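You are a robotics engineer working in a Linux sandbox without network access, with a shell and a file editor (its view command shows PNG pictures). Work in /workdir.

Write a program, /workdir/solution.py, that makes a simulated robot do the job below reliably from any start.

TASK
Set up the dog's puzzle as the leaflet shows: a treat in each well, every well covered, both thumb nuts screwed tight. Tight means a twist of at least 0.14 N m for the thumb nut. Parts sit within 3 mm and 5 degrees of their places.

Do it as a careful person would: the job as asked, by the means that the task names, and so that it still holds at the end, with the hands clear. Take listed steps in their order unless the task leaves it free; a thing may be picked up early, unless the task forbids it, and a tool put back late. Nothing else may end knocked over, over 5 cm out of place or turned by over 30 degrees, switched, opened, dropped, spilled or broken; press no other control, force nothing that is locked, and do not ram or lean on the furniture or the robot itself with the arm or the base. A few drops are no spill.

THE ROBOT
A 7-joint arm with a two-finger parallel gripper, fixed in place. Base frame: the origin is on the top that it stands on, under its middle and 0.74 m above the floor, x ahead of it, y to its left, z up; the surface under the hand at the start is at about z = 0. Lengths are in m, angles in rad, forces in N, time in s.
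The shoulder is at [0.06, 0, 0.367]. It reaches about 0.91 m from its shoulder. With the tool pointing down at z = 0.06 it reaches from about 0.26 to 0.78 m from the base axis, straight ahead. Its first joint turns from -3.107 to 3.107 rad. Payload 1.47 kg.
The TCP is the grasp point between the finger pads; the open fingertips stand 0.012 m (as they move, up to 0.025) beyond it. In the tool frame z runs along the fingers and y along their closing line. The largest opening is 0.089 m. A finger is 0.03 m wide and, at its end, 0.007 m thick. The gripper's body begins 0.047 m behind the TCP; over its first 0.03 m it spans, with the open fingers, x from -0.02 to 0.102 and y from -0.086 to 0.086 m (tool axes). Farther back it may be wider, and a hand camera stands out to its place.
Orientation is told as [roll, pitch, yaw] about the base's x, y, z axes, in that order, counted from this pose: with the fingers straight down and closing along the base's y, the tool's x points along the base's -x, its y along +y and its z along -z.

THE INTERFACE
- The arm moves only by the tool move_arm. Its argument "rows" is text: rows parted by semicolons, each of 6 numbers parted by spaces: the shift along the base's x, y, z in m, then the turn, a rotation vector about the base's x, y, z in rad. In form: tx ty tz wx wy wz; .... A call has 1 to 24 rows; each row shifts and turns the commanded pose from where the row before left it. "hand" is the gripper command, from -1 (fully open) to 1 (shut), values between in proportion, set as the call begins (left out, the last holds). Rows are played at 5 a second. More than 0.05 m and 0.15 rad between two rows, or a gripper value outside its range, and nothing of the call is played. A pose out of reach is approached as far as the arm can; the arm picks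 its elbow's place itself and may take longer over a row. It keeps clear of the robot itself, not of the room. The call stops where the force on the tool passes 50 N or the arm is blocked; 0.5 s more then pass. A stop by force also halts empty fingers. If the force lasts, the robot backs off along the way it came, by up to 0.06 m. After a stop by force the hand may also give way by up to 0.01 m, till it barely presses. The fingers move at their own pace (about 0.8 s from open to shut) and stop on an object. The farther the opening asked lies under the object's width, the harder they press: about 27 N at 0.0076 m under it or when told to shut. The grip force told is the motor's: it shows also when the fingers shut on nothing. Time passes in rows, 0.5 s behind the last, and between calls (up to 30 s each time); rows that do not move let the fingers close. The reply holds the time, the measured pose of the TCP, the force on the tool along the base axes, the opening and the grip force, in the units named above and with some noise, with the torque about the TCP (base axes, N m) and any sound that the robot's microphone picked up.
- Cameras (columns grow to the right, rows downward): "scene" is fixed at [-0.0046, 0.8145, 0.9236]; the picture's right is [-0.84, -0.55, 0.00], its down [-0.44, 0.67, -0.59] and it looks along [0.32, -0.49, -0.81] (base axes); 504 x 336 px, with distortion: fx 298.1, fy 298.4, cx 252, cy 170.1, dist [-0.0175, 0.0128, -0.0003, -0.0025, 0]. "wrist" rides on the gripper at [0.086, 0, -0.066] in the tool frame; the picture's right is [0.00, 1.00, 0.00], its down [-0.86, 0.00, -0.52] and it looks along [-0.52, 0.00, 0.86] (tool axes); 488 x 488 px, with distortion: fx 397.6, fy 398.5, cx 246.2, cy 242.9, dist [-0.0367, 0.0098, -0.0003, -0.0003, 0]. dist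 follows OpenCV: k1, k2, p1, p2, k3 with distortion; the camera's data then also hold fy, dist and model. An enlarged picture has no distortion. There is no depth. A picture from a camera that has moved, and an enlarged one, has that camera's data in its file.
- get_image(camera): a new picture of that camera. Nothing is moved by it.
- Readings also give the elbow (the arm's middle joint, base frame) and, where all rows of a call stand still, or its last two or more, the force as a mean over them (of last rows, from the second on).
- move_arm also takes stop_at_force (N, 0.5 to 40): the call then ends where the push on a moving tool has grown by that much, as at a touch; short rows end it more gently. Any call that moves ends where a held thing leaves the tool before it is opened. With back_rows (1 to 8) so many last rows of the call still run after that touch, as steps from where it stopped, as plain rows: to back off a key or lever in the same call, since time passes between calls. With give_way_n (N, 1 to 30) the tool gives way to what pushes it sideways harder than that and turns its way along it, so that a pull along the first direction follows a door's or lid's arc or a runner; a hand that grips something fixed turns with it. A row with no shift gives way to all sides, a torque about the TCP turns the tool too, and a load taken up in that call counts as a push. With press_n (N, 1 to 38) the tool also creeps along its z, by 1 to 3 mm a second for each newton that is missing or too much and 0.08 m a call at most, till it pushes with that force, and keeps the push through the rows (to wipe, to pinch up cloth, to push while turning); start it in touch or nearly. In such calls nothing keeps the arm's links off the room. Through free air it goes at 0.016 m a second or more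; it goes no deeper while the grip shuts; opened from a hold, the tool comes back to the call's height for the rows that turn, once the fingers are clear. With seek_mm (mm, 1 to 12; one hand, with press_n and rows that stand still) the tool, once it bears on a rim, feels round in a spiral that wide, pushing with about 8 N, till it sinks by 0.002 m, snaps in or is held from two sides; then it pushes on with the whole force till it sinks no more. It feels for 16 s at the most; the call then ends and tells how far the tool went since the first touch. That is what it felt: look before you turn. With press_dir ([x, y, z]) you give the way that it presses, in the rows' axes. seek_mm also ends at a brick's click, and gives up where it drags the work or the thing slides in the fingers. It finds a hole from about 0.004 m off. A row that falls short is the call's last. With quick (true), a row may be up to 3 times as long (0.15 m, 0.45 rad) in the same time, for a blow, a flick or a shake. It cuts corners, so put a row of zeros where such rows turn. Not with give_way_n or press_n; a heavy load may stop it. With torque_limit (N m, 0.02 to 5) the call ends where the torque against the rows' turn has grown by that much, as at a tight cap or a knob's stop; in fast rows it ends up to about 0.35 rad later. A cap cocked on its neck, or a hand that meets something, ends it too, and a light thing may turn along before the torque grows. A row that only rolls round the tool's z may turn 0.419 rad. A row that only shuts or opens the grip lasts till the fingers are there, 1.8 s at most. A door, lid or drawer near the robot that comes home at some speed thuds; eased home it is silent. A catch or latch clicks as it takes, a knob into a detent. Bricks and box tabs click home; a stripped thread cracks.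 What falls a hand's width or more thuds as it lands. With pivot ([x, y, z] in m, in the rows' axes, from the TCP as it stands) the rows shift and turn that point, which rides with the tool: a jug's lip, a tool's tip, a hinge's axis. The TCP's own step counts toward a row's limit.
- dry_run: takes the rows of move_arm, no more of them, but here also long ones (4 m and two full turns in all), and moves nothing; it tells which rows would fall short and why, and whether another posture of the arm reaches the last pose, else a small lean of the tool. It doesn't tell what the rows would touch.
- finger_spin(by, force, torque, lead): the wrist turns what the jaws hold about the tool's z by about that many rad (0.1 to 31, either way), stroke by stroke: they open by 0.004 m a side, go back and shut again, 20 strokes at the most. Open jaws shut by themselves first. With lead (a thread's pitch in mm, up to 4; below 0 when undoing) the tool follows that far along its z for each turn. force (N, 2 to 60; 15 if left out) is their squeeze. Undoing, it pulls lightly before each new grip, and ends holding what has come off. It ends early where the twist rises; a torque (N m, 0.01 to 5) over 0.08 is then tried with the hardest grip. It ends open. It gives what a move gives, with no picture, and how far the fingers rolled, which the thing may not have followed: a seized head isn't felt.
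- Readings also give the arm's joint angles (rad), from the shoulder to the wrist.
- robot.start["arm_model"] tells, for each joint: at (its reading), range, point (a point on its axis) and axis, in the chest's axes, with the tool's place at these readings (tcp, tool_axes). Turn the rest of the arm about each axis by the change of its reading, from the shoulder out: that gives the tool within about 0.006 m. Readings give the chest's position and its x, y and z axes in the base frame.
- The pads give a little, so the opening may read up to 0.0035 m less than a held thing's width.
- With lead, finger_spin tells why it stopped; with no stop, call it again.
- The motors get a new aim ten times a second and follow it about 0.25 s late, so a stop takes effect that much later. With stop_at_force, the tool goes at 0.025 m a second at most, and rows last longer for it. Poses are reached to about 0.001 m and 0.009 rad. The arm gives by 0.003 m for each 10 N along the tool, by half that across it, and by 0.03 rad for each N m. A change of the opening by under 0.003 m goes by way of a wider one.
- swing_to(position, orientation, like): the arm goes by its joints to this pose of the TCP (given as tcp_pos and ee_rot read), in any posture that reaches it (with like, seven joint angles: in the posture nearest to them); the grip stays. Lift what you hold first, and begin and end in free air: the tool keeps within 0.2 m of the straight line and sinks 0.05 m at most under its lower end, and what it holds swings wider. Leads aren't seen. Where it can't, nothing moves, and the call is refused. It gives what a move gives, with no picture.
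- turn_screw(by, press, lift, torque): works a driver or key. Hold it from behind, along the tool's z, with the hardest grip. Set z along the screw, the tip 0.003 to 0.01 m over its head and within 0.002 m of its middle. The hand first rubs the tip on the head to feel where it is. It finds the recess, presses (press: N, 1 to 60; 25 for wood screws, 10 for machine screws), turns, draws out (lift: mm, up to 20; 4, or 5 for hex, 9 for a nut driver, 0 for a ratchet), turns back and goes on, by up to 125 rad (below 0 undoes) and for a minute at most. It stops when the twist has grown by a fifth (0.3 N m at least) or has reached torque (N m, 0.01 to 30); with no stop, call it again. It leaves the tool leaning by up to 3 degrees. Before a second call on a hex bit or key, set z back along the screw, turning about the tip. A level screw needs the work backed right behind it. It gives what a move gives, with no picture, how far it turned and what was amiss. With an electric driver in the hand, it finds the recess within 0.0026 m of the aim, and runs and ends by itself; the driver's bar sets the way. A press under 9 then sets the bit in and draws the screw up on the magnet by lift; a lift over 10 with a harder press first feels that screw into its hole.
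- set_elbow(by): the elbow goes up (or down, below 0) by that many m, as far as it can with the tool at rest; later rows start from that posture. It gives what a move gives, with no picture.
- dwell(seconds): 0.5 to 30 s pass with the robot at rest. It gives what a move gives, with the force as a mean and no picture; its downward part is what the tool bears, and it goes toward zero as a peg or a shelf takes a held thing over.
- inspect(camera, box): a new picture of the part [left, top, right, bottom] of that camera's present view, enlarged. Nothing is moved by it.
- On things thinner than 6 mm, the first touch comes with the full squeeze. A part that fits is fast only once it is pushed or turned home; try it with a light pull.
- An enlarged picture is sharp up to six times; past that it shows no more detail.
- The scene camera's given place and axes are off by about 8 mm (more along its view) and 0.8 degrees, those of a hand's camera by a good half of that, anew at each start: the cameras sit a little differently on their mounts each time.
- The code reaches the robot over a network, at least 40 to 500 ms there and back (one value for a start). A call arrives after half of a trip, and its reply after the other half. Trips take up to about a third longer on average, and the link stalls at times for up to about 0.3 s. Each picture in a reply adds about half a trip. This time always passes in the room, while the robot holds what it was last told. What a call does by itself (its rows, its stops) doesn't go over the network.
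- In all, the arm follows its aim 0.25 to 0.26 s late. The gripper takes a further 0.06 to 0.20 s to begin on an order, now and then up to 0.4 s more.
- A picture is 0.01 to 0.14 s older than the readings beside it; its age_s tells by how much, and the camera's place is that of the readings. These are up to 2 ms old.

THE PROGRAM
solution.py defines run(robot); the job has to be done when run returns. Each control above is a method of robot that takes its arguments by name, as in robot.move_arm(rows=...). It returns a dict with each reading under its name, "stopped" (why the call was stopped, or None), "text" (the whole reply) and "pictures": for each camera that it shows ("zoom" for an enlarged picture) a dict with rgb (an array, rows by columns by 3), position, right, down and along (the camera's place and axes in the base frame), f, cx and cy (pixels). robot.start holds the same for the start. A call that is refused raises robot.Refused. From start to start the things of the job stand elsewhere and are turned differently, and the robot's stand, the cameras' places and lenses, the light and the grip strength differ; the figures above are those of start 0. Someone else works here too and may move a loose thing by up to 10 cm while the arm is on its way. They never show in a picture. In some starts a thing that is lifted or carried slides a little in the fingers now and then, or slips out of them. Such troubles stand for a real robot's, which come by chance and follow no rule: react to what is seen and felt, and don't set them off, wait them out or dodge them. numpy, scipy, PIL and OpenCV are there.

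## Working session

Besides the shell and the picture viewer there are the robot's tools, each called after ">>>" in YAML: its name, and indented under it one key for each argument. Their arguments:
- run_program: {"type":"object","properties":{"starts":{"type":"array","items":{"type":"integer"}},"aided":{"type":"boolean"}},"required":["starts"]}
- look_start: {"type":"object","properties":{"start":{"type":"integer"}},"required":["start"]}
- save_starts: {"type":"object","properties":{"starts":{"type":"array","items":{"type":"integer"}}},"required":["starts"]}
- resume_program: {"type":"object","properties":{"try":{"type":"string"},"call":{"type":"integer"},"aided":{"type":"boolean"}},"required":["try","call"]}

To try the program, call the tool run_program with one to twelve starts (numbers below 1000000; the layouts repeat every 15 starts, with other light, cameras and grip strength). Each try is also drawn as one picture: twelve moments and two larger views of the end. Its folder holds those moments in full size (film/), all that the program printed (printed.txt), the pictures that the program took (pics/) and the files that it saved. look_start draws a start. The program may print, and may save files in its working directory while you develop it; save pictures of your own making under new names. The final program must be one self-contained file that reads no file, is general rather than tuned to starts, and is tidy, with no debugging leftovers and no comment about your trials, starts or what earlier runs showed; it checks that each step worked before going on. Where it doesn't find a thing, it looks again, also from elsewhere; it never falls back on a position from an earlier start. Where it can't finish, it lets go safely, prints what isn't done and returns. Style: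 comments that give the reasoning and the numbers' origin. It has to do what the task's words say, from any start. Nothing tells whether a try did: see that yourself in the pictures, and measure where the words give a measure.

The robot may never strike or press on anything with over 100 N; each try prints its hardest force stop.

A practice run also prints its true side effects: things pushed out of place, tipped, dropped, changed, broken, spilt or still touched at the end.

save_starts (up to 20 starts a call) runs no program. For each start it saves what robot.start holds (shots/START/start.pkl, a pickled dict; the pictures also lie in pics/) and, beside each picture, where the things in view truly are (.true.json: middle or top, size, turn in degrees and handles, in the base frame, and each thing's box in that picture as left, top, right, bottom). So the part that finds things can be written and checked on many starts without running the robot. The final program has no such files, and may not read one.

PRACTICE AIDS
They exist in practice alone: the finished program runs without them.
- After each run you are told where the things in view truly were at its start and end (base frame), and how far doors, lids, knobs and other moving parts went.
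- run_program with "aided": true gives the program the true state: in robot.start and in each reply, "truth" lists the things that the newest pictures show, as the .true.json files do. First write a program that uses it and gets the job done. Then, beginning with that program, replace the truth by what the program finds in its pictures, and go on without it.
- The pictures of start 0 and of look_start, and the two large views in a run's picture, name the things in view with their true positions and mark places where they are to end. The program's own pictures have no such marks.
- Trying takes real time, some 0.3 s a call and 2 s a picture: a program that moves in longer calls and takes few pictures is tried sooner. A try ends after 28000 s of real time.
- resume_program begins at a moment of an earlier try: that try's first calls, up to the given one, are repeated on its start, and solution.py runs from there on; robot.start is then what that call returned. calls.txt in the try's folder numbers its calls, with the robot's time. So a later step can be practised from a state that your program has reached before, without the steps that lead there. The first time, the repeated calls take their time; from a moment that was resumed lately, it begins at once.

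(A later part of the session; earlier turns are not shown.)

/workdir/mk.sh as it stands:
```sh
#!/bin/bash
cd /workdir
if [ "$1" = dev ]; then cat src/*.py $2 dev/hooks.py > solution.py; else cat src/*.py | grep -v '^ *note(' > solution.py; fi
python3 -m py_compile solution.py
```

```bash
cd /workdir && cat src/4_scene.py
```

```text
# ------------------------------------------------------------------------------------ scene
TABLE_SOLID = cuboid((-2, 2), (-2, 2), (-1, 0))


def aimed(target, distance, swivel, lean):
    """The tool pose in which the camera looks at a point from that far."""
    tool = tool_pose((0, 0, 0), bearing_of(target) + np.pi + swivel, lean)
    tool[:3, 3] = target - tool[:3, :3] @ (CAMERA_PLACE + distance * CAMERA_AXIS)
    return tool


def guided(slot):
    """The pose in its guide that is nearest to where a slot's part is thought to lie."""
    x, y, z = slot.lying[:3, 3]
    if slot.kind is COVER:
        eye = moved(slot.pose, (COVER_ARM, 0, 0))
        return pose(eye, np.arctan2(eye[1] - y, eye[0] - x)) @ pose((-COVER_ARM, 0, 0))
    return {SLIDER: pose((x, CHANNEL_Y, DECK)), BLOCK: slot.pose,
            NUT: pose((*slot.pose[:2, 3], z))}.get(slot.kind, slot.lying)


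class Scene:
    """What is known of the table, kept up to date by looking."""

    def __init__(self, robot, arm):
        self.robot, self.arm = robot, arm
        self.camera = Camera(robot.start)
        self.slots = leaflet_steps()
        self.leaflet = self.board = None
        self.leaflet_margin = 0.016  # the survey places it no better than this
        self.loose = []     # the parts that lie on the table
        self.held = None    # the part in the hand, posed in the tool's frame
        self.taken = None   # that pose as it was when the fingers closed
        self.overview = []  # the views of the last survey

    def picture(self):
        reply = self.robot.get_image(camera="wrist")
        return View(reply["pictures"]["wrist"], self.camera, self.arm.tool, self.arm.gap)

    def fixtures(self):
        """The robot's stand, the leaflet and the wall."""
        obstacles = Obstacles()
        obstacles.add(STAND_SOLIDS, np.eye(4), 0.004)
        if self.leaflet is not None:
            obstacles.add([np.vstack(LEAFLET_TILES)], self.leaflet @ LEAFLET_SHEET, self.leaflet_margin)
            obstacles.add(LEAFLET_BACKING, self.leaflet, 0.004)
        return obstacles

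    def obstacles(self, skip=None):
        obstacles = self.fixtures()
        obstacles.add([TABLE_SOLID], np.eye(4), -0.004)
        if self.board is not None:
            obstacles.add(BOARD_SOLIDS, self.board, -0.002)
        for slot in self.slots:
            if slot.lying is not None and slot is not skip:
                obstacles.add(slot.kind.solids, self.board @ slot.lying, 0.0)
        for thing in self.loose:
            if thing is not skip:
                obstacles.add(thing.kind.solids, thing.pose, 0.003)
        return obstacles

    def hand(self, gap=None):
        return hand_points(self.arm.gap if gap is None else gap, self.held)

    def foreground(self, view):
        """The pixels of the hand, its load, the stand and the leaflet with its drawn parts."""
        mask = view.fingers() | view.paint(STAND_SOLIDS[:1], grow=3)
        if self.leaflet is not None:
            mask |= view.paint(LEAFLET_TILES, self.leaflet @ LEAFLET_SHEET, 6)
        if self.held:
            mask |= view.paint(self.held.kind.solids, view.tool @ self.held.pose, 8)
        return mask

    def off_table(self, view):
        """The pixels in which nothing can be seen lying on the table."""
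        mask = self.foreground(view)
        if self.board is not None:
            mask |= view.paint(BOARD_SOLIDS, self.board, 4) | self.on_board(view, self.board)
        return mask

    def on_board(self, view, board, skip=None):
        """The pixels of the parts that have been fitted; the treats lie below the rims."""
        mask = np.zeros(view.shape, bool)
        for slot in self.slots:
            if slot.lying is not None and slot is not skip and slot.kind is not TREAT:
                mask |= view.paint(slot.kind.solids, board @ slot.lying, 3)
        return mask

    def look_at(self, target, distance=0.26, swivel=None, lean=0.35):
        """A view of a point, as nearly from that side and at that lean as there is room for."""
        obstacles, fixtures, hand = self.obstacles(), self.fixtures(), self.hand()
        wanted = np.clip(self.arm.polar[3], -1.5, 1.5) if swivel is None else swivel
        choices = itertools.product(wanted + np.arange(-2, 2.1, 0.5), lean + np.arange(-0.6, 0.61, 0.2))
        for turn, tilt in sorted(choices, key=lambda c: abs(c[0] - wanted) + 3 * abs(c[1] - lean)):
            tool = aimed(target, distance, turn, tilt)
            sight_line = np.linspace(moved(tool, CAMERA_PLACE), target, 14)[:-2]
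            if (abs(swivel_of(tool)) < MOST_SWIVEL and within_reach(tool)
                    and obstacles.clearance(tool, hand) > 0.02 and fixtures.distance(sight_line) > 0.012
                    and self.arm.travel(tool, obstacles, hand)):
                return self.picture()
        raise Setback("there is no place to look from")

    def survey(self, again=0):
        """Looks over the table from high up; each repeat does so from other places."""
        arm = self.arm
        if self.leaflet is None:
            # Nothing is known yet: rise, and draw in over the stand, before turning the hand.
            start = arm.polar
            above = start + (0, 0, 0.06, 0, 0, 0)
            drawn_in = np.r_[start[0], 0.4, 0.46, start[3:]]
            arm.follow(polar_path([start, above, drawn_in, np.r_[drawn_in[:3], 0, 0, 0]]))
        # From 0.5 m up five views overlap and show the half circle that the arm reaches.
        radius, z, lean = ((0.39, 0.5, 0.58), (0.36, 0.42, 0.25), (0.42, 0.42, 0.8))[again % 3]
        bearings = np.linspace(-1.5, 1.5, 5) if again == 0 else np.linspace(-1.8, 1.8, 8)
        views = []
        for bearing in bearings[::-1] if arm.polar[0] > 0 else bearings:
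            if arm.travel(from_polar([bearing, radius, z, 0, lean, 0]), self.obstacles(), self.hand()):
                views.append(self.picture())
        if not views:
            raise Setback("there is no place to look from")
        self.overview = views
        if self.leaflet is None:
            self.camera.balance(views)
            leaflet, score = find_leaflet(views)
            note("leaflet", leaflet, score)
            if score < 0.9:  # a strip of table before nothing at all scores 0.5
                raise Setback("the leaflet was not found")
            self.leaflet = leaflet

    def board_sight(self, view, board):
        return Sight(view, self.foreground(view) | self.on_board(view, board))

    def find_board(self, views):
        """Finds the board anew, as the largest patch of wood in these views."""
        found = [(board_patch(view, self.foreground(view)), view) for view in views]
        found = [(patch, view) for patch, view in found if patch is not None]
        if not found:
            raise Setback("the board was not found")
        patch, view = max(found, key=lambda pair: pair[0].sum())
        for _ in range(3):
            view = self.look_at(view.on_level(centroid(patch), DECK)[0], 0.44, 0.0, STRAIGHT_DOWN)
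            patch = board_patch(view, self.foreground(view))
            if patch is None:
                break
            fits = [fit_pose([self.board_sight(view, guess)], guess, [0.02, 0.02, 0.006, 0.01, 0.01, 0.1],
                             (0.012, 0.008, 0.005, 0.003, 0.002))
                    for guess in board_guesses(view, patch)]
            board, fit = min(fits, key=lambda pair: pair[1].misfit)
            note("board", board, [f[1] for f in fits])
            if fit.share > 0.6:
                self.board = pose((*board[:2, 3], 0), yaw_of(board))
                return view
        raise Setback("the board was not found")

    def calibrate(self, first):
        """Finds how the camera sits on the hand, from views of the board from several sides."""
        middle = moved(self.board, (0, 0, DECK))
        views = [first] + [self.look_at(middle, distance, swivel, lean) for distance, swivel, lean in (
            (0.30, -1.8, 0.3), (0.20, -0.9, 0.0), (0.26, 0.0, 0.3), (0.20, 0.9, 0.1), (0.26, 1.8, 0.5))]
        sights = [self.board_sight(view, self.board) for view in views]
        # The mount is told to be off by about 5 mm, more along its view, and half a degree. The table is level.
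        spread = np.r_[0.005, 0.005, 0.012, [0.01] * 3, flat(0.01, 0.03, 0.001)]
        # Seen from opposite sides such errors add up, so the search begins wide and narrows slowly.
        reaches = (0.03, 0.03, 0.02, 0.02, 0.012, 0.012, 0.008, 0.005, 0.003, 0.0015, 0.001)
        mount, board, results = self.camera.mount, self.board, []
        for _ in range(3):
            level = pose((*board[:2, 3], 0), yaw_of(board))
            fit = refine(sights, lambda values, view: inverse(view.tool @ mount @ twist(values[:6]))
                         @ shifted(level, values[6:]), spread, reaches)
            note("calibration", fit)
            mount, board = mount @ twist(fit.values[:6]), shifted(level, fit.values[6:])
            results.append((fit.share, mount, board))
            if fit.share > 0.92:
                break
        share, mount, board = max(results, key=lambda result: result[0])
        if share < 0.83:  # at least five of the six views have to agree
            raise Setback("the views of the board do not agree")
        self.camera.mount, self.board = mount, board

    def measure_leaflet(self):
        """Refines the leaflet's pose by its outline, so that parts close to it can be taken."""
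        sights = [LeafletSight(view, view.fingers()) for view in self.overview]
        leaflet, fit = fit_pose(sights, self.leaflet, flat(0.015, 0.08), (0.035, 0.02, 0.012, 0.006, 0.003))
        note("leaflet fit", leaflet, fit)
        if fit.share > 0.45:
            self.leaflet, self.leaflet_margin = leaflet, 0.006

    def explore(self):
        """Finds the leaflet, the board, the camera's true place and the parts."""
        for again in range(3):
            try:
                self.survey(again)
                self.calibrate(self.find_board(self.overview))
                self.measure_leaflet()
                for view in self.overview:
                    self.notice(view)
                return
            except (*SETBACKS, self.robot.Refused) as setback:
                note("setback", str(setback))
                print(f"Setback: {setback}.")
                reason = setback
        raise Stuck(reason)

    def track_board(self, view):
        """Refines the board's pose in a view; tells whether it is still about where it was."""
        sights = [self.board_sight(view, self.board)]
        # The model and the camera's place are good to 0.6 mm, which from close by is some pixels.
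        tolerance = max(1.3, 0.0006 * view.focal[0] / (view.pose[2, 3] - DECK))
        reaches = (0.003, 0.0015, 0.001)
        board, fit = fit_pose(sights, self.board, flat(0.003, 0.015), reaches, tolerance)
        if fit.share < 0.92:  # it stands loose, and a few newtons shove it
            shoved = min((fit_pose(sights, pose(shift) @ self.board, flat(0.005, 0.04), reaches, tolerance)
                          for shift in np.vstack([disc(0.004, 0, corners=6), disc(0.008, 0, corners=12)])),
                         key=lambda pair: pair[1].misfit)
            if shoved[1].share > fit.share + 0.08:
                board, fit = shoved
        note("track", board, fit)
        if fit.share < 0.7:
            return False
        self.board = board
        return True

    def follow_board(self, distance=0.44):
        """A view of the board from above; the board is found anew if it has been moved."""
        view = self.look_at(moved(self.board, (0, 0, DECK)), distance, 0.0, STRAIGHT_DOWN)
        if not self.track_board(view):
            view = self.find_board([view])
            self.track_board(view)
        return view

    def notice(self, view):
        """Brings the list of loose parts up to date with a view; gives those that it shows."""
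        hidden = self.off_table(view)
        shown = []
        for thing in spot_parts(view, hidden):
            known = [old for old in self.loose
                     if old.kind is thing.kind and apart(old.pose, thing.pose) < 0.025]
            if not known:
                self.loose.append(thing)
            elif thing.match > min(known[0].match, 0.6):
                known[0].pose, known[0].match = thing.pose, thing.match
            shown.append(known[0] if known else thing)
        # Glare can hide a part's colour, so it is only dropped where something else shows instead.
        known = np.any([view.table] + [view.paint(thing.kind.solids, thing.pose, 2) for thing in shown], axis=0)
        for thing in list(self.loose):
            place = view.paint(thing.kind.solids, thing.pose) & ~hidden
            if thing not in shown and place.sum() > 100 and known[place].mean() > 0.75:
                self.loose.remove(thing)
        return shown

    def missing(self, kind):
        """How many more parts of a kind are needed than are known."""
        return (sum(slot.kind is kind and slot.lying is None for slot in self.slots)
                - sum(thing.kind is kind and thing.match > 0 for thing in self.loose))

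    def search(self, kind):
        """Looks over the whole table for missing parts of a kind."""
        for again in range(1, 4):
            if self.missing(kind) > 0:
                self.survey(again)
                for view in self.overview:
                    self.notice(view)
                for view in self.overview:
                    for patch in self.strays(view, kind)[0][:max(0, self.missing(kind))]:
                        self.loose.append(Thing(kind, pose(crossing([view], [patch])), fallen=True))

    def strays(self, view, kind):
        """The patches of a kind's colour that are no known part's, and the pixels that may hide more."""
        own = view.coloured(kind.hue, kind.saturation) & ~view.coloured(WOOD_HUE, 0)
        hidden = self.foreground(view)
        known = [(thing.kind, thing.pose) for thing in self.loose if thing.match > 0]
        known += [(slot.kind, self.board @ slot.lying) for slot in self.slots if slot.lying is not None
                  and not (slot.kind is TREAT and kind is not TREAT)]
        for other, frame in known:
            alike = other.hue[0] < kind.hue[1] - 5 and kind.hue[0] < other.hue[1] - 5
            hidden |= view.paint(other.solids, frame, 4) & (alike | ~grown(own, 3))
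        own &= view.table_top() & ~hidden
        found = []
        for patch in patches(own, 25):
            size = view.paint(kind.solids, pose(crossing([view], [patch]))).sum()
            if 0.2 * size < patch.sum() < 2 * size and (kind is not COVER or shade_fits(view, patch, kind)):
                found.append(patch)
        return found, hidden

    def blockers(self, skip=None):
        """What may stand between the camera and a part on the board."""
        blockers = Obstacles()
        blockers.add(RAIL_SOLIDS, self.board, 0.0003)
        for slot in self.slots:
            if slot.lying is not None and slot is not skip:
                blockers.add(slot.kind.solids, self.board @ slot.lying, 0.0003)
        return blockers

    def examine_fallen(self, thing):
        """Finds how a fallen part lies, from three sides; gives the last view."""
        kind, place = thing.kind, thing.pose[:3, 3]
        thing.match = 0.0
        sights, masks = [], []
        for distance, swivel, lean in ((0.38, None, 0.5), (0.22, -1.6, 0.1), (0.22, 0, 0.1), (0.22, 1.6, 0.1)):
            view = self.look_at(place, distance, swivel, lean)
            found, hidden = self.strays(view, kind)
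            offsets = [np.linalg.norm((crossing([view], [patch]) - place)[:2]) for patch in found]
            if found and (not sights or min(offsets) < 0.04):
                masks.append(found[np.argmin(offsets)])
                sights.append(PartSight(view, hidden, kind, self.blockers()))
                place = crossing([sight.view for sight in sights], masks)
        if len(sights) > 1:
            thing.pose, thing.match = tumbled_pose(sights, masks, self.obstacles(thing))
        note("fallen", kind.name, thing.pose, float(thing.match), len(sights))
        if thing.match < 0.4:
            self.loose.remove(thing)
            raise Setback(f"the {kind.name} was not found where it fell")
        return view

    def fell_into_well(self, thing):
        """Whether a fallen part is a treat below the rim of an empty well, which it then fills."""
        lying = inverse(self.board) @ thing.pose
        for slot in self.slots:
            if (thing.kind is slot.kind is TREAT and slot.lying is None and apart(lying, slot.pose) < WELL_RADIUS
                    and moved(lying, TREAT.corners)[:, 2].max() < DECK + 0.0005):
                slot.lying, slot.done = lying, True
                self.loose.remove(thing)
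                return True
        return False

    def measure(self, thing, views, last=False):
        """Refines the pose of a part on the table; tells whether it fits these views."""
        kind = thing.kind
        sights = [PartSight(view, self.off_table(view), kind) for view in views]
        spread = flat(0.01, 0.3 if kind.symmetry else FIXED)
        # What has no table showing round it lies on the tray.
        view = views[0]
        rim = view.paint(kind.solids, thing.pose, 9) & ~view.paint(kind.solids, thing.pose, 4)
        rim &= ~self.off_table(view)
        thing.pose[2, 3] = TRAY_FLOOR if view.table[rim].sum() < 0.3 * rim.sum() else 0.0
        note("rim", float(view.table[rim].mean()))
        # A slider is only 2 mm longer than wide, too little for the rough pose to tell.
        guesses = [thing.pose @ pose(yaw=turn) for turn in (0, np.pi / 2)[:1 + (kind is SLIDER)]]
        fits = [fit_pose(sights, guess, spread, (0.004, 0.002, 0.001, 0.001)) for guess in guesses]
        found, fit = min(fits, key=lambda pair: pair[1].misfit)
        note("measure", kind.name, found, [f[1] for f in fits])
        if fit.share < 0.5 or (last and fit_pose(sights[-1:], found, [FIXED] * 6, [0.001])[1].share < 0.4):
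            return False
        thing.pose = found
        return True

    def examine(self, thing):
        """A close view of a loose part, or of one of its kind near its place, and that part."""
        side = (None, 1.2, -1.2)[thing.tries % 3]
        thing.tries += 1
        if thing.fallen:
            return thing, self.examine_fallen(thing)
        for _ in range(3):
            place = moved(thing.pose, (0, 0, 0.01))
            view = self.look_at(place, swivel=side)
            shown = [other for other in self.notice(view) if other.kind is thing.kind]
            if thing in self.loose and thing.match > 0:  # glare may hide its colour
                shown.append(thing)
            nearest = min(shown, key=lambda other: apart(other.pose, pose(place)), default=None)
            if nearest is None:
                break
            thing = nearest
            if apart(thing.pose, pose(place)) < 0.04:
                fits = self.measure(thing, [view])
                if fits and (thing.kind is not NUT or hole_votes([view], thing.pose) >= 0):
                    return thing, view
                thing.fallen = fits or thing.tries > 1
                break
        thing.match *= thing.fallen
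        raise Setback(f"the {thing.kind.name} was not found as it had been")

    def measure_held(self, view):
        """Refines the held part's pose in the hand; tells whether it shows there."""
        held = self.held
        sights = [PartSight(view, view.fingers(4), held.kind)]
        to_camera = inverse(self.camera.mount)
        turn = 0.1 if held.kind.symmetry else FIXED
        # One view hardly tells a shift across the fingers from one along them. But a part is
        # taken to within a millimetre; after that it slides along them or swings between them.
        slid = [0.0007, 0.0005, 0.004, 0.005, 0.02, turn / 2]
        swung = [0.004, 0.002, 0.006, 0.15, 0.15, 1.5 * turn]
        pads = pose((0, 0, tip_reach(view.gap) - 0.007))
        guesses = [(self.taken, slid, 0.0), (raised(self.taken, 0.007), slid, 0.1)]
        guesses += [(pads @ pose(lean=swing) @ inverse(pads) @ self.taken, swung, 0.2)
                    for swing in (0, 0.25, -0.25, 0.5, -0.5)]
        best = 0.45
        for guess, spread, handicap in guesses:
            if 0.95 - handicap > best:
                fit = refine(sights, lambda values, _: to_camera @ shifted(guess, values),
                             spread, (0.008, 0.005, 0.0025, 0.001, 0.0006)[spread is slid:])
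                if fit.share - handicap > best:
                    best, held.pose = fit.share - handicap, shifted(guess, fit.values)
                    note("held", held.kind.name, held.pose, fit, self.taken)
        return best > 0.45

    def measure_fitted(self, slot, view):
        """Refines where a slot's part lies on the board; tells whether it shows there."""
        kind, hidden = slot.kind, self.foreground(view)
        if kind is TREAT:
            hidden |= ~view.paint([disc(WELL_RADIUS - 0.001, DECK, *slot.pose[:2, 3])], self.board)
        # What guides a part leaves it about a millimetre of play; a cover swings about its eye.
        spread = {TREAT: flat(0.01, 0.2), SLIDER: [0.01, *flat(0.0006, 0.015)[1:]], BLOCK: flat(0.0006, 0.015),
                  COVER: flat(0.0005, 0.2), NUT: flat(0.0005, FIXED, 0.005)}[kind]
        pivot = pose((COVER_ARM * (kind is COVER), 0, 0))
        guess = guided(slot) @ pivot

        def lying(values):
            return shifted(guess, values) @ inverse(pivot)

        to_camera = inverse(view.pose) @ self.board
        fit = refine([PartSight(view, hidden, kind, self.blockers(slot))],
                     lambda values, _: to_camera @ lying(values),
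                     spread, (0.006, 0.003, 0.001, 0.001)[kind is BLOCK:])
        place = view.paint(kind.solids, self.board @ lying(fit.values)) & ~hidden
        own = view.coloured(kind.hue, kind.saturation)[place]
        note("fitted", slot.name, inverse(slot.pose) @ lying(fit.values), fit, own.sum() / max(1, len(own)))
        if fit.share < 0.5 or own.sum() < 0.15 * len(own):
            return False
        slot.lying = lying(fit.values)
        return True
```

```bash
cd /workdir && sed -n 1,320p src/5_job.py
```

```text
# -------------------------------------------------------------------------------------- job
FINGER_ROOM = 0.016  # the fingers open by this much more than the handle is wide
NUT_GAP = 0.030 + FINGER_ROOM
TIGHT = 0.2  # N m: the task's 0.14, and twice the noise of the torque's reading


def grip_pose(kind, yaw, tip, lean=0.0):
    """The tool's pose in a part's frame, with the fingers' lowest corners at the height tip."""
    tool = tool_pose((0, 0, 0), yaw, lean)
    reach = tip_reach(kind.width(tool))
    corner = moved(tool, (-np.sign(lean) * FINGER_HALF, 0, reach))
    # Leaning pads cover more of the handle when it lies nearer to their lowest corner.
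    anchor = moved(tool, (-1.2 * FINGER_HALF * np.clip(lean, -0.5, 0.5), 0, reach))
    tool[:3, 3] = -anchor[0], -anchor[1], tip - corner[2]
    return tool


def setting_lean(kind, grip):
    """The tool's lean for setting down a part held by this grip, and the tilt that the part then keeps.

    Beyond these leans the camera, or the box on the hand's other side, would meet the table.
    """
    up = grip[2, :3]
    if abs(up[1]) > 0.7:
        return 0.0, np.pi / 2
    wanted = wrap(np.arctan2(up[0], -up[2]) - 0.15, np.pi if kind is TREAT else 2 * np.pi) + 0.15
    lean = np.clip(wanted, -0.6, 0.9)
    return lean, abs(wanted - lean)


def righting_grips(thing):
    """The costs and poses of the grips on a fallen part; those that can stand it upright cost least."""
    kind = thing.kind
    middle = (0, 0, np.vstack(kind.base or kind.handle)[:, 2].max() / 2)
    closings = [pose(middle, yaw) for yaw in np.linspace(0, 2 * np.pi, 24 if kind.round else 4, endpoint=False)]
    if kind is TREAT:  # it can also be taken by its flat faces
        closings += [pose(middle, roll=side * np.pi / 2) for side in (-1, 1)]
    for closing, lean in itertools.product(closings, 0.15 * np.arange(-20, 22)):
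        grip = closing @ tool_pose((0, 0, 0), 0, lean)
        tool = thing.pose @ grip
        slant, roll = tilt_of(tool @ DOWN), abs(tool[2, 1])
        if slant > 0.9 or roll > 0.5 or kind.width(grip) > FULL_GAP - 0.02:
            continue
        last_lean, tilt = setting_lean(kind, grip)
        # A shallower grip leaves more room under the fingertips.
        for short in (0, 0.004, 0.009, 0.014)[:2 if kind.base else 4]:
            if tilt_of(grip @ DOWN) < FROM_BELOW:
                choice = grip_pose(kind, yaw_of(closing), kind.handle_foot + 0.003 + short, lean)
            else:
                choice = backed(grip, tip_reach(kind.width(grip)) - 0.006 + short)
            # A treat that sticks out of a well is taken by that end.
            for shift in (0, -0.012, 0.012)[:3 if kind is TREAT else 1]:
                shifted_grip = pose((shift, 0, 0)) @ choice
                if bite(kind, shifted_grip) > 0.004:
                    yield (abs(last_lean) + 3 * tilt + 0.3 * slant + 3 * roll + 150 * (short + abs(shift)),
                           shifted_grip)


def bite(kind, grip):
    """How far the widest places of a part reach in between the pads, on the worse side."""
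    corners = moved(inverse(grip), kind.taken_by(grip))
    depths = np.minimum(tip_reach(kind.width(grip)) - corners[:, 2], FINGER_HALF + 0.006 - np.abs(corners[:, 0]))
    return min(depths[across > across.max() - 0.0007].max() for across in (corners[:, 1], -corners[:, 1]))


def lowest_tip(tool, gap):
    return moved(tool, np.vstack(finger_solids(gap)))[:, 2].min()


def stand_off(tool):
    """Where the hand waits before a grip, with the fingertips well over the handle."""
    return raised(backed(tool, 0.03), 0.015)


def usable(tool):
    return within_reach(tool) and abs(swivel_of(tool)) < MOST_SWIVEL


def cramped(tool):
    """The arm meets its own column once the back of the hand is within 0.2 m of its axis."""
    return radius_of(backed(tool, 0.247)[:3, 3]) < 0.225


def variants(kind, target):
    """The poses in which a part is equally right at its place."""
    step = kind.symmetry or np.pi / 6
    return [target @ pose(yaw=turn) for turn in np.arange(0, 2 * np.pi - 0.01, step)]


def way_in(slot):
    """The pose, in the board's frame, at which the hand lets go of a slot's part."""
    if slot.kind is TREAT:  # the fingers do not fit into a well, so they stop just over its rim
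        return raised(slot.pose, DECK + 0.0015 - TREAT.tip - WELL_FLOOR)
    if slot.kind is SLIDER:  # it only goes in where the channel has no lips
        return pose((0, CHANNEL_Y, DECK))
    return slot.pose


def in_place(slot):
    """Whether a part lies at its slot, with a third of the task's 3 mm and 5 degrees to spare."""
    if slot.kind in (TREAT, BLOCK):  # their well or their gap holds them
        return True
    if slot.kind is NUT:
        return slot.lying[2, 3] < STUD_SHOULDER + 0.003
    turn = wrap(yaw_of(slot.lying) - yaw_of(slot.pose), slot.kind.symmetry)
    return apart(slot.lying, slot.pose) < 0.002 and abs(turn) < np.radians(3.3)


def cluttered(view, thing, tool, gap):
    """The share of the ground under the fingertips that is not bare table, such as the tray."""
    across = (-gap / 2 - 0.009, -gap / 2, gap / 2, gap / 2 + 0.009)
    tips = moved(tool, cuboid(np.linspace(-0.017, 0.017, 5), across, [tip_reach(gap)]))
    bare = view.table | view.paint(thing.kind.solids, thing.pose, 3)
    return 1 - view.read(bare, view.project(tips * (1, 1, 0)), True).mean()


def opening(thing, grip):
    """The gap with which the fingers go round a part; less for one that may have fallen into a corner."""
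    return thing.kind.width(grip) + FINGER_ROOM / (1 + thing.fallen)


class Job:
    def __init__(self, robot):
        self.robot = robot
        self.arm = Arm(robot)
        self.scene = Scene(robot, self.arm)

    # Choosing grips

    def room(self, tool, hand, obstacles):
        """The room round the hand at a grip and on its way there; below zero if unusable."""
        if not (usable(tool) and usable(stand_off(tool))):
            return -1.0
        return min(obstacles.clearance(tool, hand), obstacles.clearance(stand_off(tool), hand))

    def placings(self, kind, grip, slot):
        """The costs and poses, in the board's frame, of the ways to fit a part held by this grip."""
        scene = self.scene
        obstacles = scene.obstacles()
        hand = hand_points(kind.width(grip) + FINGER_ROOM)
        choices = []
        for target in variants(kind, way_in(slot)):
            tool = scene.board @ target @ grip
            room = self.room(tool, hand, obstacles)
            if room > 0:
                choices.append((swivel_of(tool) ** 2 + 100 * max(0, 0.01 - room), target))
        return sorted(choices, key=lambda choice: choice[0])

    def grips(self, thing, slot, view):
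        """The grips for a part, best first, each with whether it can be fitted in that grip.

        A part too far off or too near the stand for an upright grip is taken at a lean, to be
        set down at a better place.
        """
        kind, obstacles = thing.kind, self.scene.obstacles(thing)
        quarter = np.arange(4) * np.pi / 2
        around = np.arange(24) * np.pi / 12

        def ranked(choices):
            ranks = []
            for cost, grip in choices:
                tool, gap = thing.pose @ grip, opening(thing, grip)
                room = self.room(tool, hand_points(gap), obstacles)
                if room > 0.0025 * thing.fallen and not cramped(tool):
                    cost += 0.3 * swivel_of(tool) ** 2 + 200 * max(0, 0.01 - room)
                    ranks.append((cost + (0 if thing.fallen else 4 * cluttered(view, thing, tool, gap)), grip))
            return sorted(ranks, key=lambda rank: rank[0])

        if thing.fallen:
            yield from ((grip, False) for _, grip in ranked(righting_grips(thing))[:20])
            return
        yaws = around if kind.round else quarter[::2]
        if kind is COVER:
            yaws = np.pi + np.linspace(-1.2, 1.2, 9)  # so that the camera sees its eye in the hand
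        ranks = []
        for cost, grip in ranked([(0, grip_pose(kind, yaw, kind.tip)) for yaw in yaws]):
            ranks += [(cost + 0.3 * more, grip) for more, _ in self.placings(kind, grip, slot)[:1]]
        for _, grip in sorted(ranks, key=lambda rank: rank[0])[:3]:
            yield grip, True
        for lean in (0, 0.15, 0.3, 0.45, 0.6, 0.65, 0.75, 0.9):
            choices = [(0, grip_pose(kind, yaw, max(kind.handle_foot + 0.003, kind.tip - lean / 100), side * lean))
                       for yaw in (around if kind.round else quarter) for side in {np.sign(lean), -np.sign(lean)}]
            for _, grip in ranked(choices)[:3]:
                yield grip, False

    # Taking and setting down

    def reach_for(self, thing, slot, view):
        """Brings the open hand over a part; gives the grip, and whether it is one to fit it in."""
        arm, scene = self.arm, self.scene
        obstacles = scene.obstacles()
        for afresh in (False, True):
            if afresh:  # at the edge of the reach, the elbow's place decides
                arm.unwind(obstacles, scene.hand())
            for grip, final in self.grips(thing, slot, view):
                tool, gap = thing.pose @ grip, opening(thing, grip)
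                if (not any(np.allclose(grip, failed) for failed in thing.failed)
                        and arm.travel(stand_off(tool), obstacles, scene.hand(gap), [tool, stand_off(tool)], gap)):
                    return grip, final
        thing.failed = ()
        if thing.fallen or thing.tries > 1:
            self.nudge(thing)
        raise Setback(f"the {thing.kind.name} cannot be reached")

    def pick(self, thing, slot, view):
        """Takes a part up; tells whether the grip is one to fit it in."""
        arm, scene, kind = self.arm, self.scene, thing.kind
        grip, final = self.reach_for(thing, slot, view)
        gap = opening(thing, grip)
        note("grip", kind.name, grip, final)
        if not thing.fallen and not scene.measure(thing, [view, scene.picture()], last=True):
            thing.fallen = thing.tries > 1  # on its side, it may have looked upright in one view
            raise Setback(f"the {kind.name} has been moved")
        tool = thing.pose @ grip
        thing.failed += (grip,)
        if kind is TREAT and not thing.fallen and cluttered(view, thing, tool, gap) > 0.1:
            tool = raised(tool, max(0, TRAY_RIM + 0.0015 - lowest_tip(tool, gap)))
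        arm.line(stand_off(tool))
        if arm.touch(tool, step=0.003):
            # The tray's rim may stop a finger a little early, which leaves grip enough.
            short = np.linalg.norm(arm.aim[:3, 3] - tool[:3, 3])
            arm.line(backed(arm.aim, 0.002))
            if short > 0.004:
                arm.line(stand_off(tool))
                raise Setback(f"the fingers met something over the {kind.name}")
        arm.grip(0)
        note("closed", arm.gap, kind.width(grip), arm.reply["grasp_force"], arm.reply["wrist_force"])
        # The pads give by up to 3.5 mm.
        if not -0.006 < arm.gap - kind.width(grip) < 0.003:
            self.let_go(gap)
            raise Setback(f"the fingers missed the {kind.name}")
        scene.loose.remove(thing)
        scene.held = Thing(kind, inverse(arm.tool) @ thing.pose)
        scene.held.pose[1, 3] = inverse(grip)[1, 3]  # the closing fingers centre it
        scene.taken = scene.held.pose
        self.check_hold(arm.line(stand_off(tool), 0.012))
        return final and not arm.turned_over

    def nudge(self, thing):
        """Draws a part that no grip fits along under the shut fingers.

        A treat goes into the well that it leans in and is pressed flat; all else goes towards more room.
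        """
        arm, scene = self.arm, self.scene
        corners = moved(thing.pose, thing.kind.corners)
        top = corners[corners[:, 2] > corners[:, 2].max() - 0.002].mean(axis=0)
        way = min(moved(scene.board, [(x, y, 0) for x, y in WELLS]) - top, key=np.linalg.norm) * (1, 1, 0)
        into_well = thing.kind is TREAT and np.linalg.norm(way) < 0.035
        if not into_well:
            others = scene.obstacles(thing)
            ways = sorted(disc(0.03, 0, corners=8), key=lambda way: -sum(
                others.distance(top[None] + way + (0, 0, up)) for up in (0, 0.06)))  # for the part and the hand
            way = ways[thing.tries % 3]
        obstacles, hand = scene.obstacles(), hand_points(0)
        # If there is room, the hand is upright with the fingertips' long side along the way.
        for lean, turn in itertools.product((0, 0.4, 0.8), np.pi / 4 * np.array([0, 4, 1, 5, 3, 7, 2, 6])):
            tool = tool_pose(top, np.arctan2(way[1], way[0]) + turn, lean)
            tool = tool @ pose((np.sign(lean) * FINGER_HALF, 0, -tip_reach(0)))
            ends = raised(tool, 0.006), pose(way) @ raised(tool, 0.006)
            if (all(self.room(end, hand, obstacles) > 0 and not cramped(end) for end in ends)
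                    and arm.travel(stand_off(tool), obstacles, hand, [tool, ends[1]], 0.0)):
                arm.touch(raised(tool, -0.006), 2.0, 0.002)
                arm.touch(pose(way) @ arm.aim, 5.0, 0.002)
                if into_well:
                    arm.touch(raised(arm.aim, DECK - 0.002 - lowest_tip(arm.aim, 0)), 6.0, 0.002)
                arm.line(stand_off(arm.aim))
                arm.grip(0.04)
                return

    def check_hold(self, stopped=None):
        """It is a setback if the last move was cut short, or if the part has left the fingers."""
        if stopped or self.dropped():
            raise Setback(stopped or "the part has slipped out of the fingers")

    def dropped(self):
        return self.scene.held is not None and self.arm.gap < 0.006  # no handle is that thin

    def let_go(self, gap=None):
        """Opens the fingers and draws the hand back."""
        arm = self.arm
        arm.grip(min(FULL_GAP, arm.gap + FINGER_ROOM) if gap is None else gap)
        self.scene.held = None
        arm.back_off(stand_off(arm.aim))

    def free_places(self):
        """Bare places on the table that the upright hand reaches with ease, the roomiest first."""
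        scene = self.scene
        places = np.array([around_shoulder(bearing, radius, 0) for radius in np.arange(0.3, 0.63, 0.02)
                           for bearing in np.arange(-1.8, 1.8, 0.02 / radius)])
        obstacles = scene.obstacles()
        choices = []
        for place in places:
            for radius in (0.10, 0.08, 0.06, 0.045):
                ring = np.vstack([disc(share * radius, 0, *place[:2], 12) for share in (0.3, 0.65, 1)])
                if (np.any([view.read(view.table, view.project(ring)) for view in scene.overview], axis=0).all()
                        and obstacles.distance(ring + (0, 0, 0.02)) > 0.01):
                    choices.append((apart(pose(place), scene.board) - 6 * radius, radius, place))
                    break
        return [(radius, place) for _, radius, place in sorted(choices, key=lambda choice: choice[0])]

    def set_down(self):
        """Puts the held part on a bare place, from where it can be taken afresh."""
        arm, scene = self.arm, self.scene
        held, obstacles = scene.held, scene.obstacles()
        lean, tilt = setting_lean(held.kind, inverse(held.pose))
        rest = tool_pose((0, 0, 0), 0, lean) @ held.pose
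        corners = moved(rest, held.kind.corners)
        middle = np.r_[(corners.min(axis=0) + corners.max(axis=0))[:2] / 2, corners[:, 2].min()]
        extent = np.linalg.norm((corners - middle)[:, :2], axis=1).max()
        opened = hand_points(arm.gap + FINGER_ROOM)
        # A hand that leans far outward turns its wrist over, so such a one leans sideways.
        swivel = 1.7 if lean > 0.65 else 0.0

        def grounded(tool):
            lowest = min(moved(tool @ held.pose, held.kind.corners)[:, 2].min(), moved(tool, opened)[:, 2].min())
            return raised(tool, -lowest)

        for radius, place in self.free_places():
```

```bash
cd /workdir && sed -n 321,640p src/5_job.py
```

```text
            if radius < extent + 0.015 + 0.02 * (tilt > 0.4):
                continue
            targets = [pose(place, yaw) @ pose(-middle) @ rest for yaw in np.arange(12) * np.pi / 6]
            if held.kind is COVER and not swivel:  # with its eye away from the robot, as it will be taken
                targets = [target for target in targets if np.cos(yaw_of(target) - bearing_of(place)) > -0.3]
            tool = grounded(min((target @ inverse(held.pose) for target in targets),
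                                key=lambda tool: abs(abs(swivel_of(tool)) - swivel)))
            if (self.room(tool, opened, obstacles) > 0.002
                    and arm.travel(raised(tool, 0.05), obstacles, scene.hand(), [tool])):
                break
        else:
            raise Setback("there is no bare place to set a part down")
        scene.measure_held(scene.picture())
        tool = grounded(tool)
        self.check_hold(arm.line(raised(tool, 0.025)))
        arm.touch(raised(tool, -0.004), step=0.002)
        lying = tool @ held.pose
        thing = Thing(held.kind, pose((*lying[:2, 3], 0), yaw_of(lying)))
        if tilt > 0.4:  # from less than that, each part falls back on its foot
            thing.pose, thing.fallen = lying, True
        scene.loose.append(thing)
        self.let_go()
        return thing

    def fetch(self, slot):
        """Ends with a part for this slot in the hand, in a grip to fit it in."""
        scene = self.scene
        scene.search(slot.kind)
        things = [thing for thing in scene.loose if thing.kind is slot.kind]
        if not things:
            raise Stuck(f"no {slot.kind.name} was found")
        # What has fallen may lie in the way of the others.
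        thing = min(things, key=lambda thing: (
            not thing.fallen, thing.tries // 2 + apart(thing.pose, scene.board) - thing.match))
        for _ in range(5):
            thing, view = scene.examine(thing)
            if thing.fallen and scene.fell_into_well(thing):
                raise Setback("the treat has fallen into a well")
            if self.pick(thing, slot, view):
                return
            thing = self.set_down()
        raise Setback(f"no grip was found to fit the {slot.kind.name} in")

    # Fitting

    def bring(self, slot, height, targets=None):
        """Brings the held part to that height over its way in; gives its pose and the tool's at the bottom."""
        arm, scene = self.arm, self.scene
        for _ in range(3):
            grip = inverse(scene.held.pose)
            for target in targets or [target for _, target in self.placings(slot.kind, grip, slot)]:
                tool = scene.board @ target @ grip
                # The way there passes over the knobs, which stand 0.031 m over the deck.
                if arm.travel(raised(tool, height + 0.03), scene.obstacles(), scene.hand(), [tool],
                              rolling=slot.kind is NUT):
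                    break
            else:
                raise Setback(f"the place of the {slot.name} cannot be reached")
            for _ in range(2):  # once from above, and again from close by
                self.check_hold()
                view = scene.picture()
                if not scene.measure_held(view):
                    raise Setback(f"the {slot.kind.name} is not in the hand as it was taken")
                if not scene.track_board(view):
                    break
                tool = scene.board @ target @ inverse(scene.held.pose)
                if tilt_of(tool @ DOWN) > {NUT: 0.04, TREAT: 0.25}.get(slot.kind, 0.08):
                    raise Setback(f"the {slot.kind.name} has turned in the fingers")
                if arm.touch(raised(tool, height), step=0.005):
                    self.check_hold(arm.line(raised(tool, height + 0.03)))
                    raise Setback(f"the {slot.kind.name} met something over the board")
            else:
                return target, tool
            scene.follow_board()
        raise Setback("the board is not where it was")

    def lower(self, tool):
        """Lowers the held part till it bears; gives how far it then is over where it should be."""
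        self.arm.touch(raised(tool, -0.003))
        note("lowered", self.arm.tool[:3, 3] - tool[:3, 3], self.arm.reply["wrist_force"], self.arm.reply["stopped"])
        self.check_hold()
        return self.arm.tool[2, 3] - tool[2, 3]

    def put_treat(self, slot):
        target, tool = self.bring(slot, 0.02)
        if self.arm.touch(tool, step=0.002) and self.arm.aim[2, 3] > tool[2, 3] + 0.003:
            self.check_hold(self.arm.line(raised(tool, 0.04)))
            raise Setback("the treat met the rim of its well")
        self.check_hold()
        slot.lying = raised(target, WELL_FLOOR - target[2, 3])
        self.let_go(self.arm.gap + 0.008)

    def put_lid(self, slot):
        """Lays a slider or the block into the channel, or a cover's eye over its stud."""
        height = (STUD_TOP if slot.kind is COVER else RAIL) - DECK + 0.003
        target, tool = self.bring(slot, height)
        # There is about a millimetre of play. Where it bears on a rim, try as far to each side.
        for aside in ((0, 0), (0, 1), (0, -1), (1, 0), (-1, 0), (1, 1), (-1, -1), (1, -1), (-1, 1)):
            trial = pose(self.scene.board[:3, :2] @ aside * 0.001) @ tool
            if any(aside):
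                self.check_hold(self.arm.follow([raised(self.arm.aim, 0.002), raised(trial, height)]))
            if self.lower(trial) < 0.0035:
                slot.lying = target
                self.let_go()
                return
        self.check_hold(self.arm.line(raised(tool, height + 0.03)))
        raise Setback(f"the {slot.name} does not go into its place")

    def push(self, slot):
        """Pushes a lid to its slot with one open finger, which leaves it free to follow its guide."""
        arm, scene, kind = self.arm, self.scene, slot.kind
        way = slot.pose[:3, 3] - slot.lying[:3, 3]
        along = slot.pose[:3, 1 if kind is COVER else 0]  # a cover swings, the others slide
        way = along * (way @ along)
        obstacles, choices = scene.obstacles(), []
        for side, skew in itertools.product((-1, 1), (0, -0.25, 0.25, -0.5, 0.5)):
            grip = grip_pose(kind, (0 if kind is COVER else np.pi / 2) + (side < 0) * np.pi + skew, kind.tip)
            gap = kind.width(grip) + FINGER_ROOM
            start = scene.board @ slot.lying @ grip
            slack = FINGER_ROOM / 2 / np.cos(skew)
            end = pose(scene.board[:3, :3] @ (way + slack * along * np.sign(way @ along))) @ start
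            hand = hand_points(gap)
            if self.room(start, hand, obstacles) > 0 and self.room(end, hand, scene.fixtures()) > 0:
                choices.append((swivel_of(start) ** 2 + 8 * abs(skew), start, end, gap))
        for _, start, end, gap in sorted(choices, key=lambda choice: choice[0]):
            if arm.travel(stand_off(start), obstacles, scene.hand(gap), [start, end], gap):
                break
        else:
            raise Setback(f"the {slot.name} cannot be reached")
        if not arm.touch(start, step=0.004):
            arm.touch(end, 4.0, 0.003)
            left = inverse(scene.board)[:3, :3] @ (end[:3, 3] - arm.tool[:3, 3])
            note("pushed", way, left, arm.reply["wrist_force"], arm.reply["stopped"])
            if left @ way < way @ way:
                slot.lying = pose(way - along * (left @ along)) @ slot.lying
            arm.line(pose((start[:3, 3] - end[:3, 3]) / apart(start, end) * 0.004) @ arm.aim)
        arm.back_off(stand_off(arm.aim))

    def stroke(self, slot):
        """The widest clear stroke round a stud: the tool's first pose in the board's frame, and the turn."""
        scene = self.scene
        polar = to_polar(scene.board @ slot.pose @ grip_pose(NUT, 0, NUT.tip))
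        obstacles, hand = scene.obstacles(slot), hand_points(NUT_GAP)
        runs = [[]]
        widest = 2.0 if polar[1] < FOLDED else 2.5  # an elbow that is aside shifts the last joint's range
        for swivel in np.arange(widest, -widest - 0.01, -0.1):  # clockwise from above, as a nut is screwed on
            tool = from_polar([*polar[:3], swivel, 0, 0])
            if obstacles.clearance(tool, hand) > 0.002:
                runs[-1].append(tool)
            else:
                runs.append([])
        run = max(runs, key=len)
        if len(run) < 6:
            raise Setback(f"there is no room to turn the {slot.name}")
        # Up to half a turn, finger_spin makes one stroke from where the hand is.
        run = run[max(0, len(run) - 29) // 2:][:29]
        return inverse(scene.board) @ run[0], 0.1 * (len(run) - 1)

    def catch_thread(self, slot, turn):
        """Turns the held nut on its stud under a light push; tells whether it then resists a light pull."""
        arm, stud = self.arm, self.scene.board @ slot.pose
        arm.follow([stud @ pose(yaw=-angle) @ inverse(stud) @ arm.aim for angle in np.linspace(0, turn, 14)], press_n=3)
        arm.take(arm.reply)
        self.check_hold()
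        return arm.touch(raised(arm.aim, 0.004), 2.0)

    def put_nut(self, slot):
        """Sets a nut on its stud and screws it on; it is not let go of before the thread holds it."""
        scene = self.scene
        start, turn = self.stroke(slot)
        target = pose(slot.pose[:3, 3], yaw_of(start @ scene.held.pose))
        for _ in range(3):
            _, tool = self.bring(slot, STUD_TOP - STUD_SHOULDER + 0.003, [target])
            if abs(scene.held.pose[0, 3]) > 0.0015:
                raise Setback("the thumb nut is off the axis that the hand turns about")
            height = self.lower(tool)
            if self.catch_thread(slot, turn / 2):
                slot.lying, scene.held = raised(slot.pose, height - PITCH * turn / (4 * np.pi)), None
                self.screw(slot, turn / 2)
                return
            note("not caught")
        raise Setback(f"the {slot.name} does not catch its thread")

    def screw(self, slot, begun=0.0):
        """Turns a nut stroke by stroke till its twist has risen; the hand may have begun the first by so much."""
        arm, scene = self.arm, self.scene
        start, turn = self.stroke(slot)
        height = slot.lying[2, 3] - STUD_SHOULDER
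        if not begun:
            tool = raised(scene.board @ start, height)
            if not arm.travel(stand_off(tool), scene.obstacles(slot), scene.hand(NUT_GAP), [tool], NUT_GAP, True):
                raise Setback(f"the {slot.name} cannot be reached")
            if arm.touch(tool, step=0.004):
                arm.line(stand_off(tool))
                raise Setback(f"the fingers met something over the {slot.name}")
        # The thread is good for six turns; eight are allowed.
        for angle in [max(0.1, turn - begun)] + [turn] * int(16 * np.pi / turn):
            reply = arm.take(self.robot.finger_spin(by=angle, force=15, torque=TIGHT, lead=1000 * PITCH))
            height = max(0, height - PITCH * reply["fingers rolled"] / (2 * np.pi))
            slot.lying = raised(slot.pose, height)
            note("spin", reply["fingers rolled"], reply["strokes"], arm.gap, height, inverse(scene.board @ slot.pose)[:3] @ arm.tool[:, 3], reply["stopped"])
            if arm.aside:  # the elbow creeps up during a stroke
                arm.lower_elbow()
            if reply["stopped"] or arm.gap < NUT_GAP - 0.01:
                break
            dragged = apart(arm.tool, scene.board @ start) > 0.0025
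            arm.follow(polar_path([arm.polar, to_polar(raised(scene.board @ start, height))]))
            if dragged and scene.track_board(scene.picture()):  # a stroke off the axis drags the board
                arm.line(raised(scene.board @ start, height))
        slot.tight = "rose to the torque" in (reply["stopped"] or "")
        self.let_go(NUT_GAP)

    def check(self, slot):
        """Looks at a part that has been put on the board, and sets it right if need be."""
        scene = self.scene
        sides = [0.0, 1.3, -1.3]
        for _ in range(8):
            view = scene.picture()
            if not scene.track_board(view):
                scene.follow_board()
            elif scene.measure_fitted(slot, view):
                if in_place(slot) and (slot.kind is not NUT or slot.tight):
                    slot.done = True
                    return
                (self.screw if slot.kind is NUT else self.push)(slot)
                continue
            if not sides:
                scene.loose.append(Thing(slot.kind, scene.board @ slot.lying, fallen=True))
                slot.lying = None
                raise Setback(f"the {slot.name} is not where it was put")
            scene.look_at(moved(scene.board, slot.lying[:3, 3]), 0.2, sides.pop(0), 0.45)
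        raise Setback(f"the {slot.name} does not come to its place")

    # The whole job

    def fill(self, slot):
        if slot.lying is None:
            self.fetch(slot)
            {TREAT: self.put_treat, NUT: self.put_nut}.get(slot.kind, self.put_lid)(slot)
        if not slot.done:
            self.check(slot)

    def review(self):
        """A look over the whole board; what is not clearly in place there is checked again."""
        scene = self.scene
        view = scene.follow_board(0.3)
        for slot in scene.slots:
            if slot.kind is not TREAT and not (scene.measure_fitted(slot, view) and in_place(slot)):
                slot.done = False

    def recover(self):
        """Frees the hand after a setback, and marks where a part has slipped out of it."""
        arm, scene = self.arm, self.scene
        if self.dropped():
            place = (arm.tool @ scene.held.pose)[:2, 3]
            scene.loose.append(Thing(scene.held.kind, pose((*place, 0)), fallen=True))
            scene.held = None
            arm.grip(0.04)
        elif scene.held:
            self.set_down()

    def persist(self, step, *arguments):
        """Tries a step till it works; later attempts also take ways on which the wrist turns over."""
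        for attempt in range(12):
            self.arm.choosy = attempt < 3
            try:
                if attempt > 2 and folded(self.arm.aim):  # the arm may be in its own way
                    self.arm.lower_elbow()
                self.recover()
                return step(*arguments)
            except (*SETBACKS, self.robot.Refused) as setback:
                note("setback", str(setback))
                print(f"Setback: {setback}.")
                reason = setback
        raise Stuck(reason)

    def fill_all(self):
        for slot in self.scene.slots:
            if not slot.done:
                self.persist(self.fill, slot)

    def do(self):
        self.scene.explore()
        self.fill_all()
        self.persist(self.review)
        self.fill_all()

    def withdraw(self):
        """Leaves the hand empty and well over the table."""
        arm = self.arm
        with contextlib.suppress(Stuck):
            self.persist(lambda: None)
        if self.scene.held:  # no bare place can be reached, so it is laid on what is below
            with contextlib.suppress(Setback):
                arm.touch(raised(arm.aim, -arm.aim[2, 3]), step=0.004)
            self.let_go()
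        arm.back_off(raised(arm.aim, max(0, TRAVEL + 0.03 - arm.aim[2, 3])))


def run(robot):
    job = Job(robot)
    try:
        job.do()
        print("The puzzle is set up.")
    except Exception as reason:  # whatever the cause, the hand is freed and what is left is told
        print(f"Stopped: {reason}. Not done:", ", ".join(slot.name for slot in job.scene.slots if not slot.done))
    job.withdraw()
```

```bash
cd /workdir && ./mk.sh dev && cp -r src my/src_040
```

```text
(no output)
```

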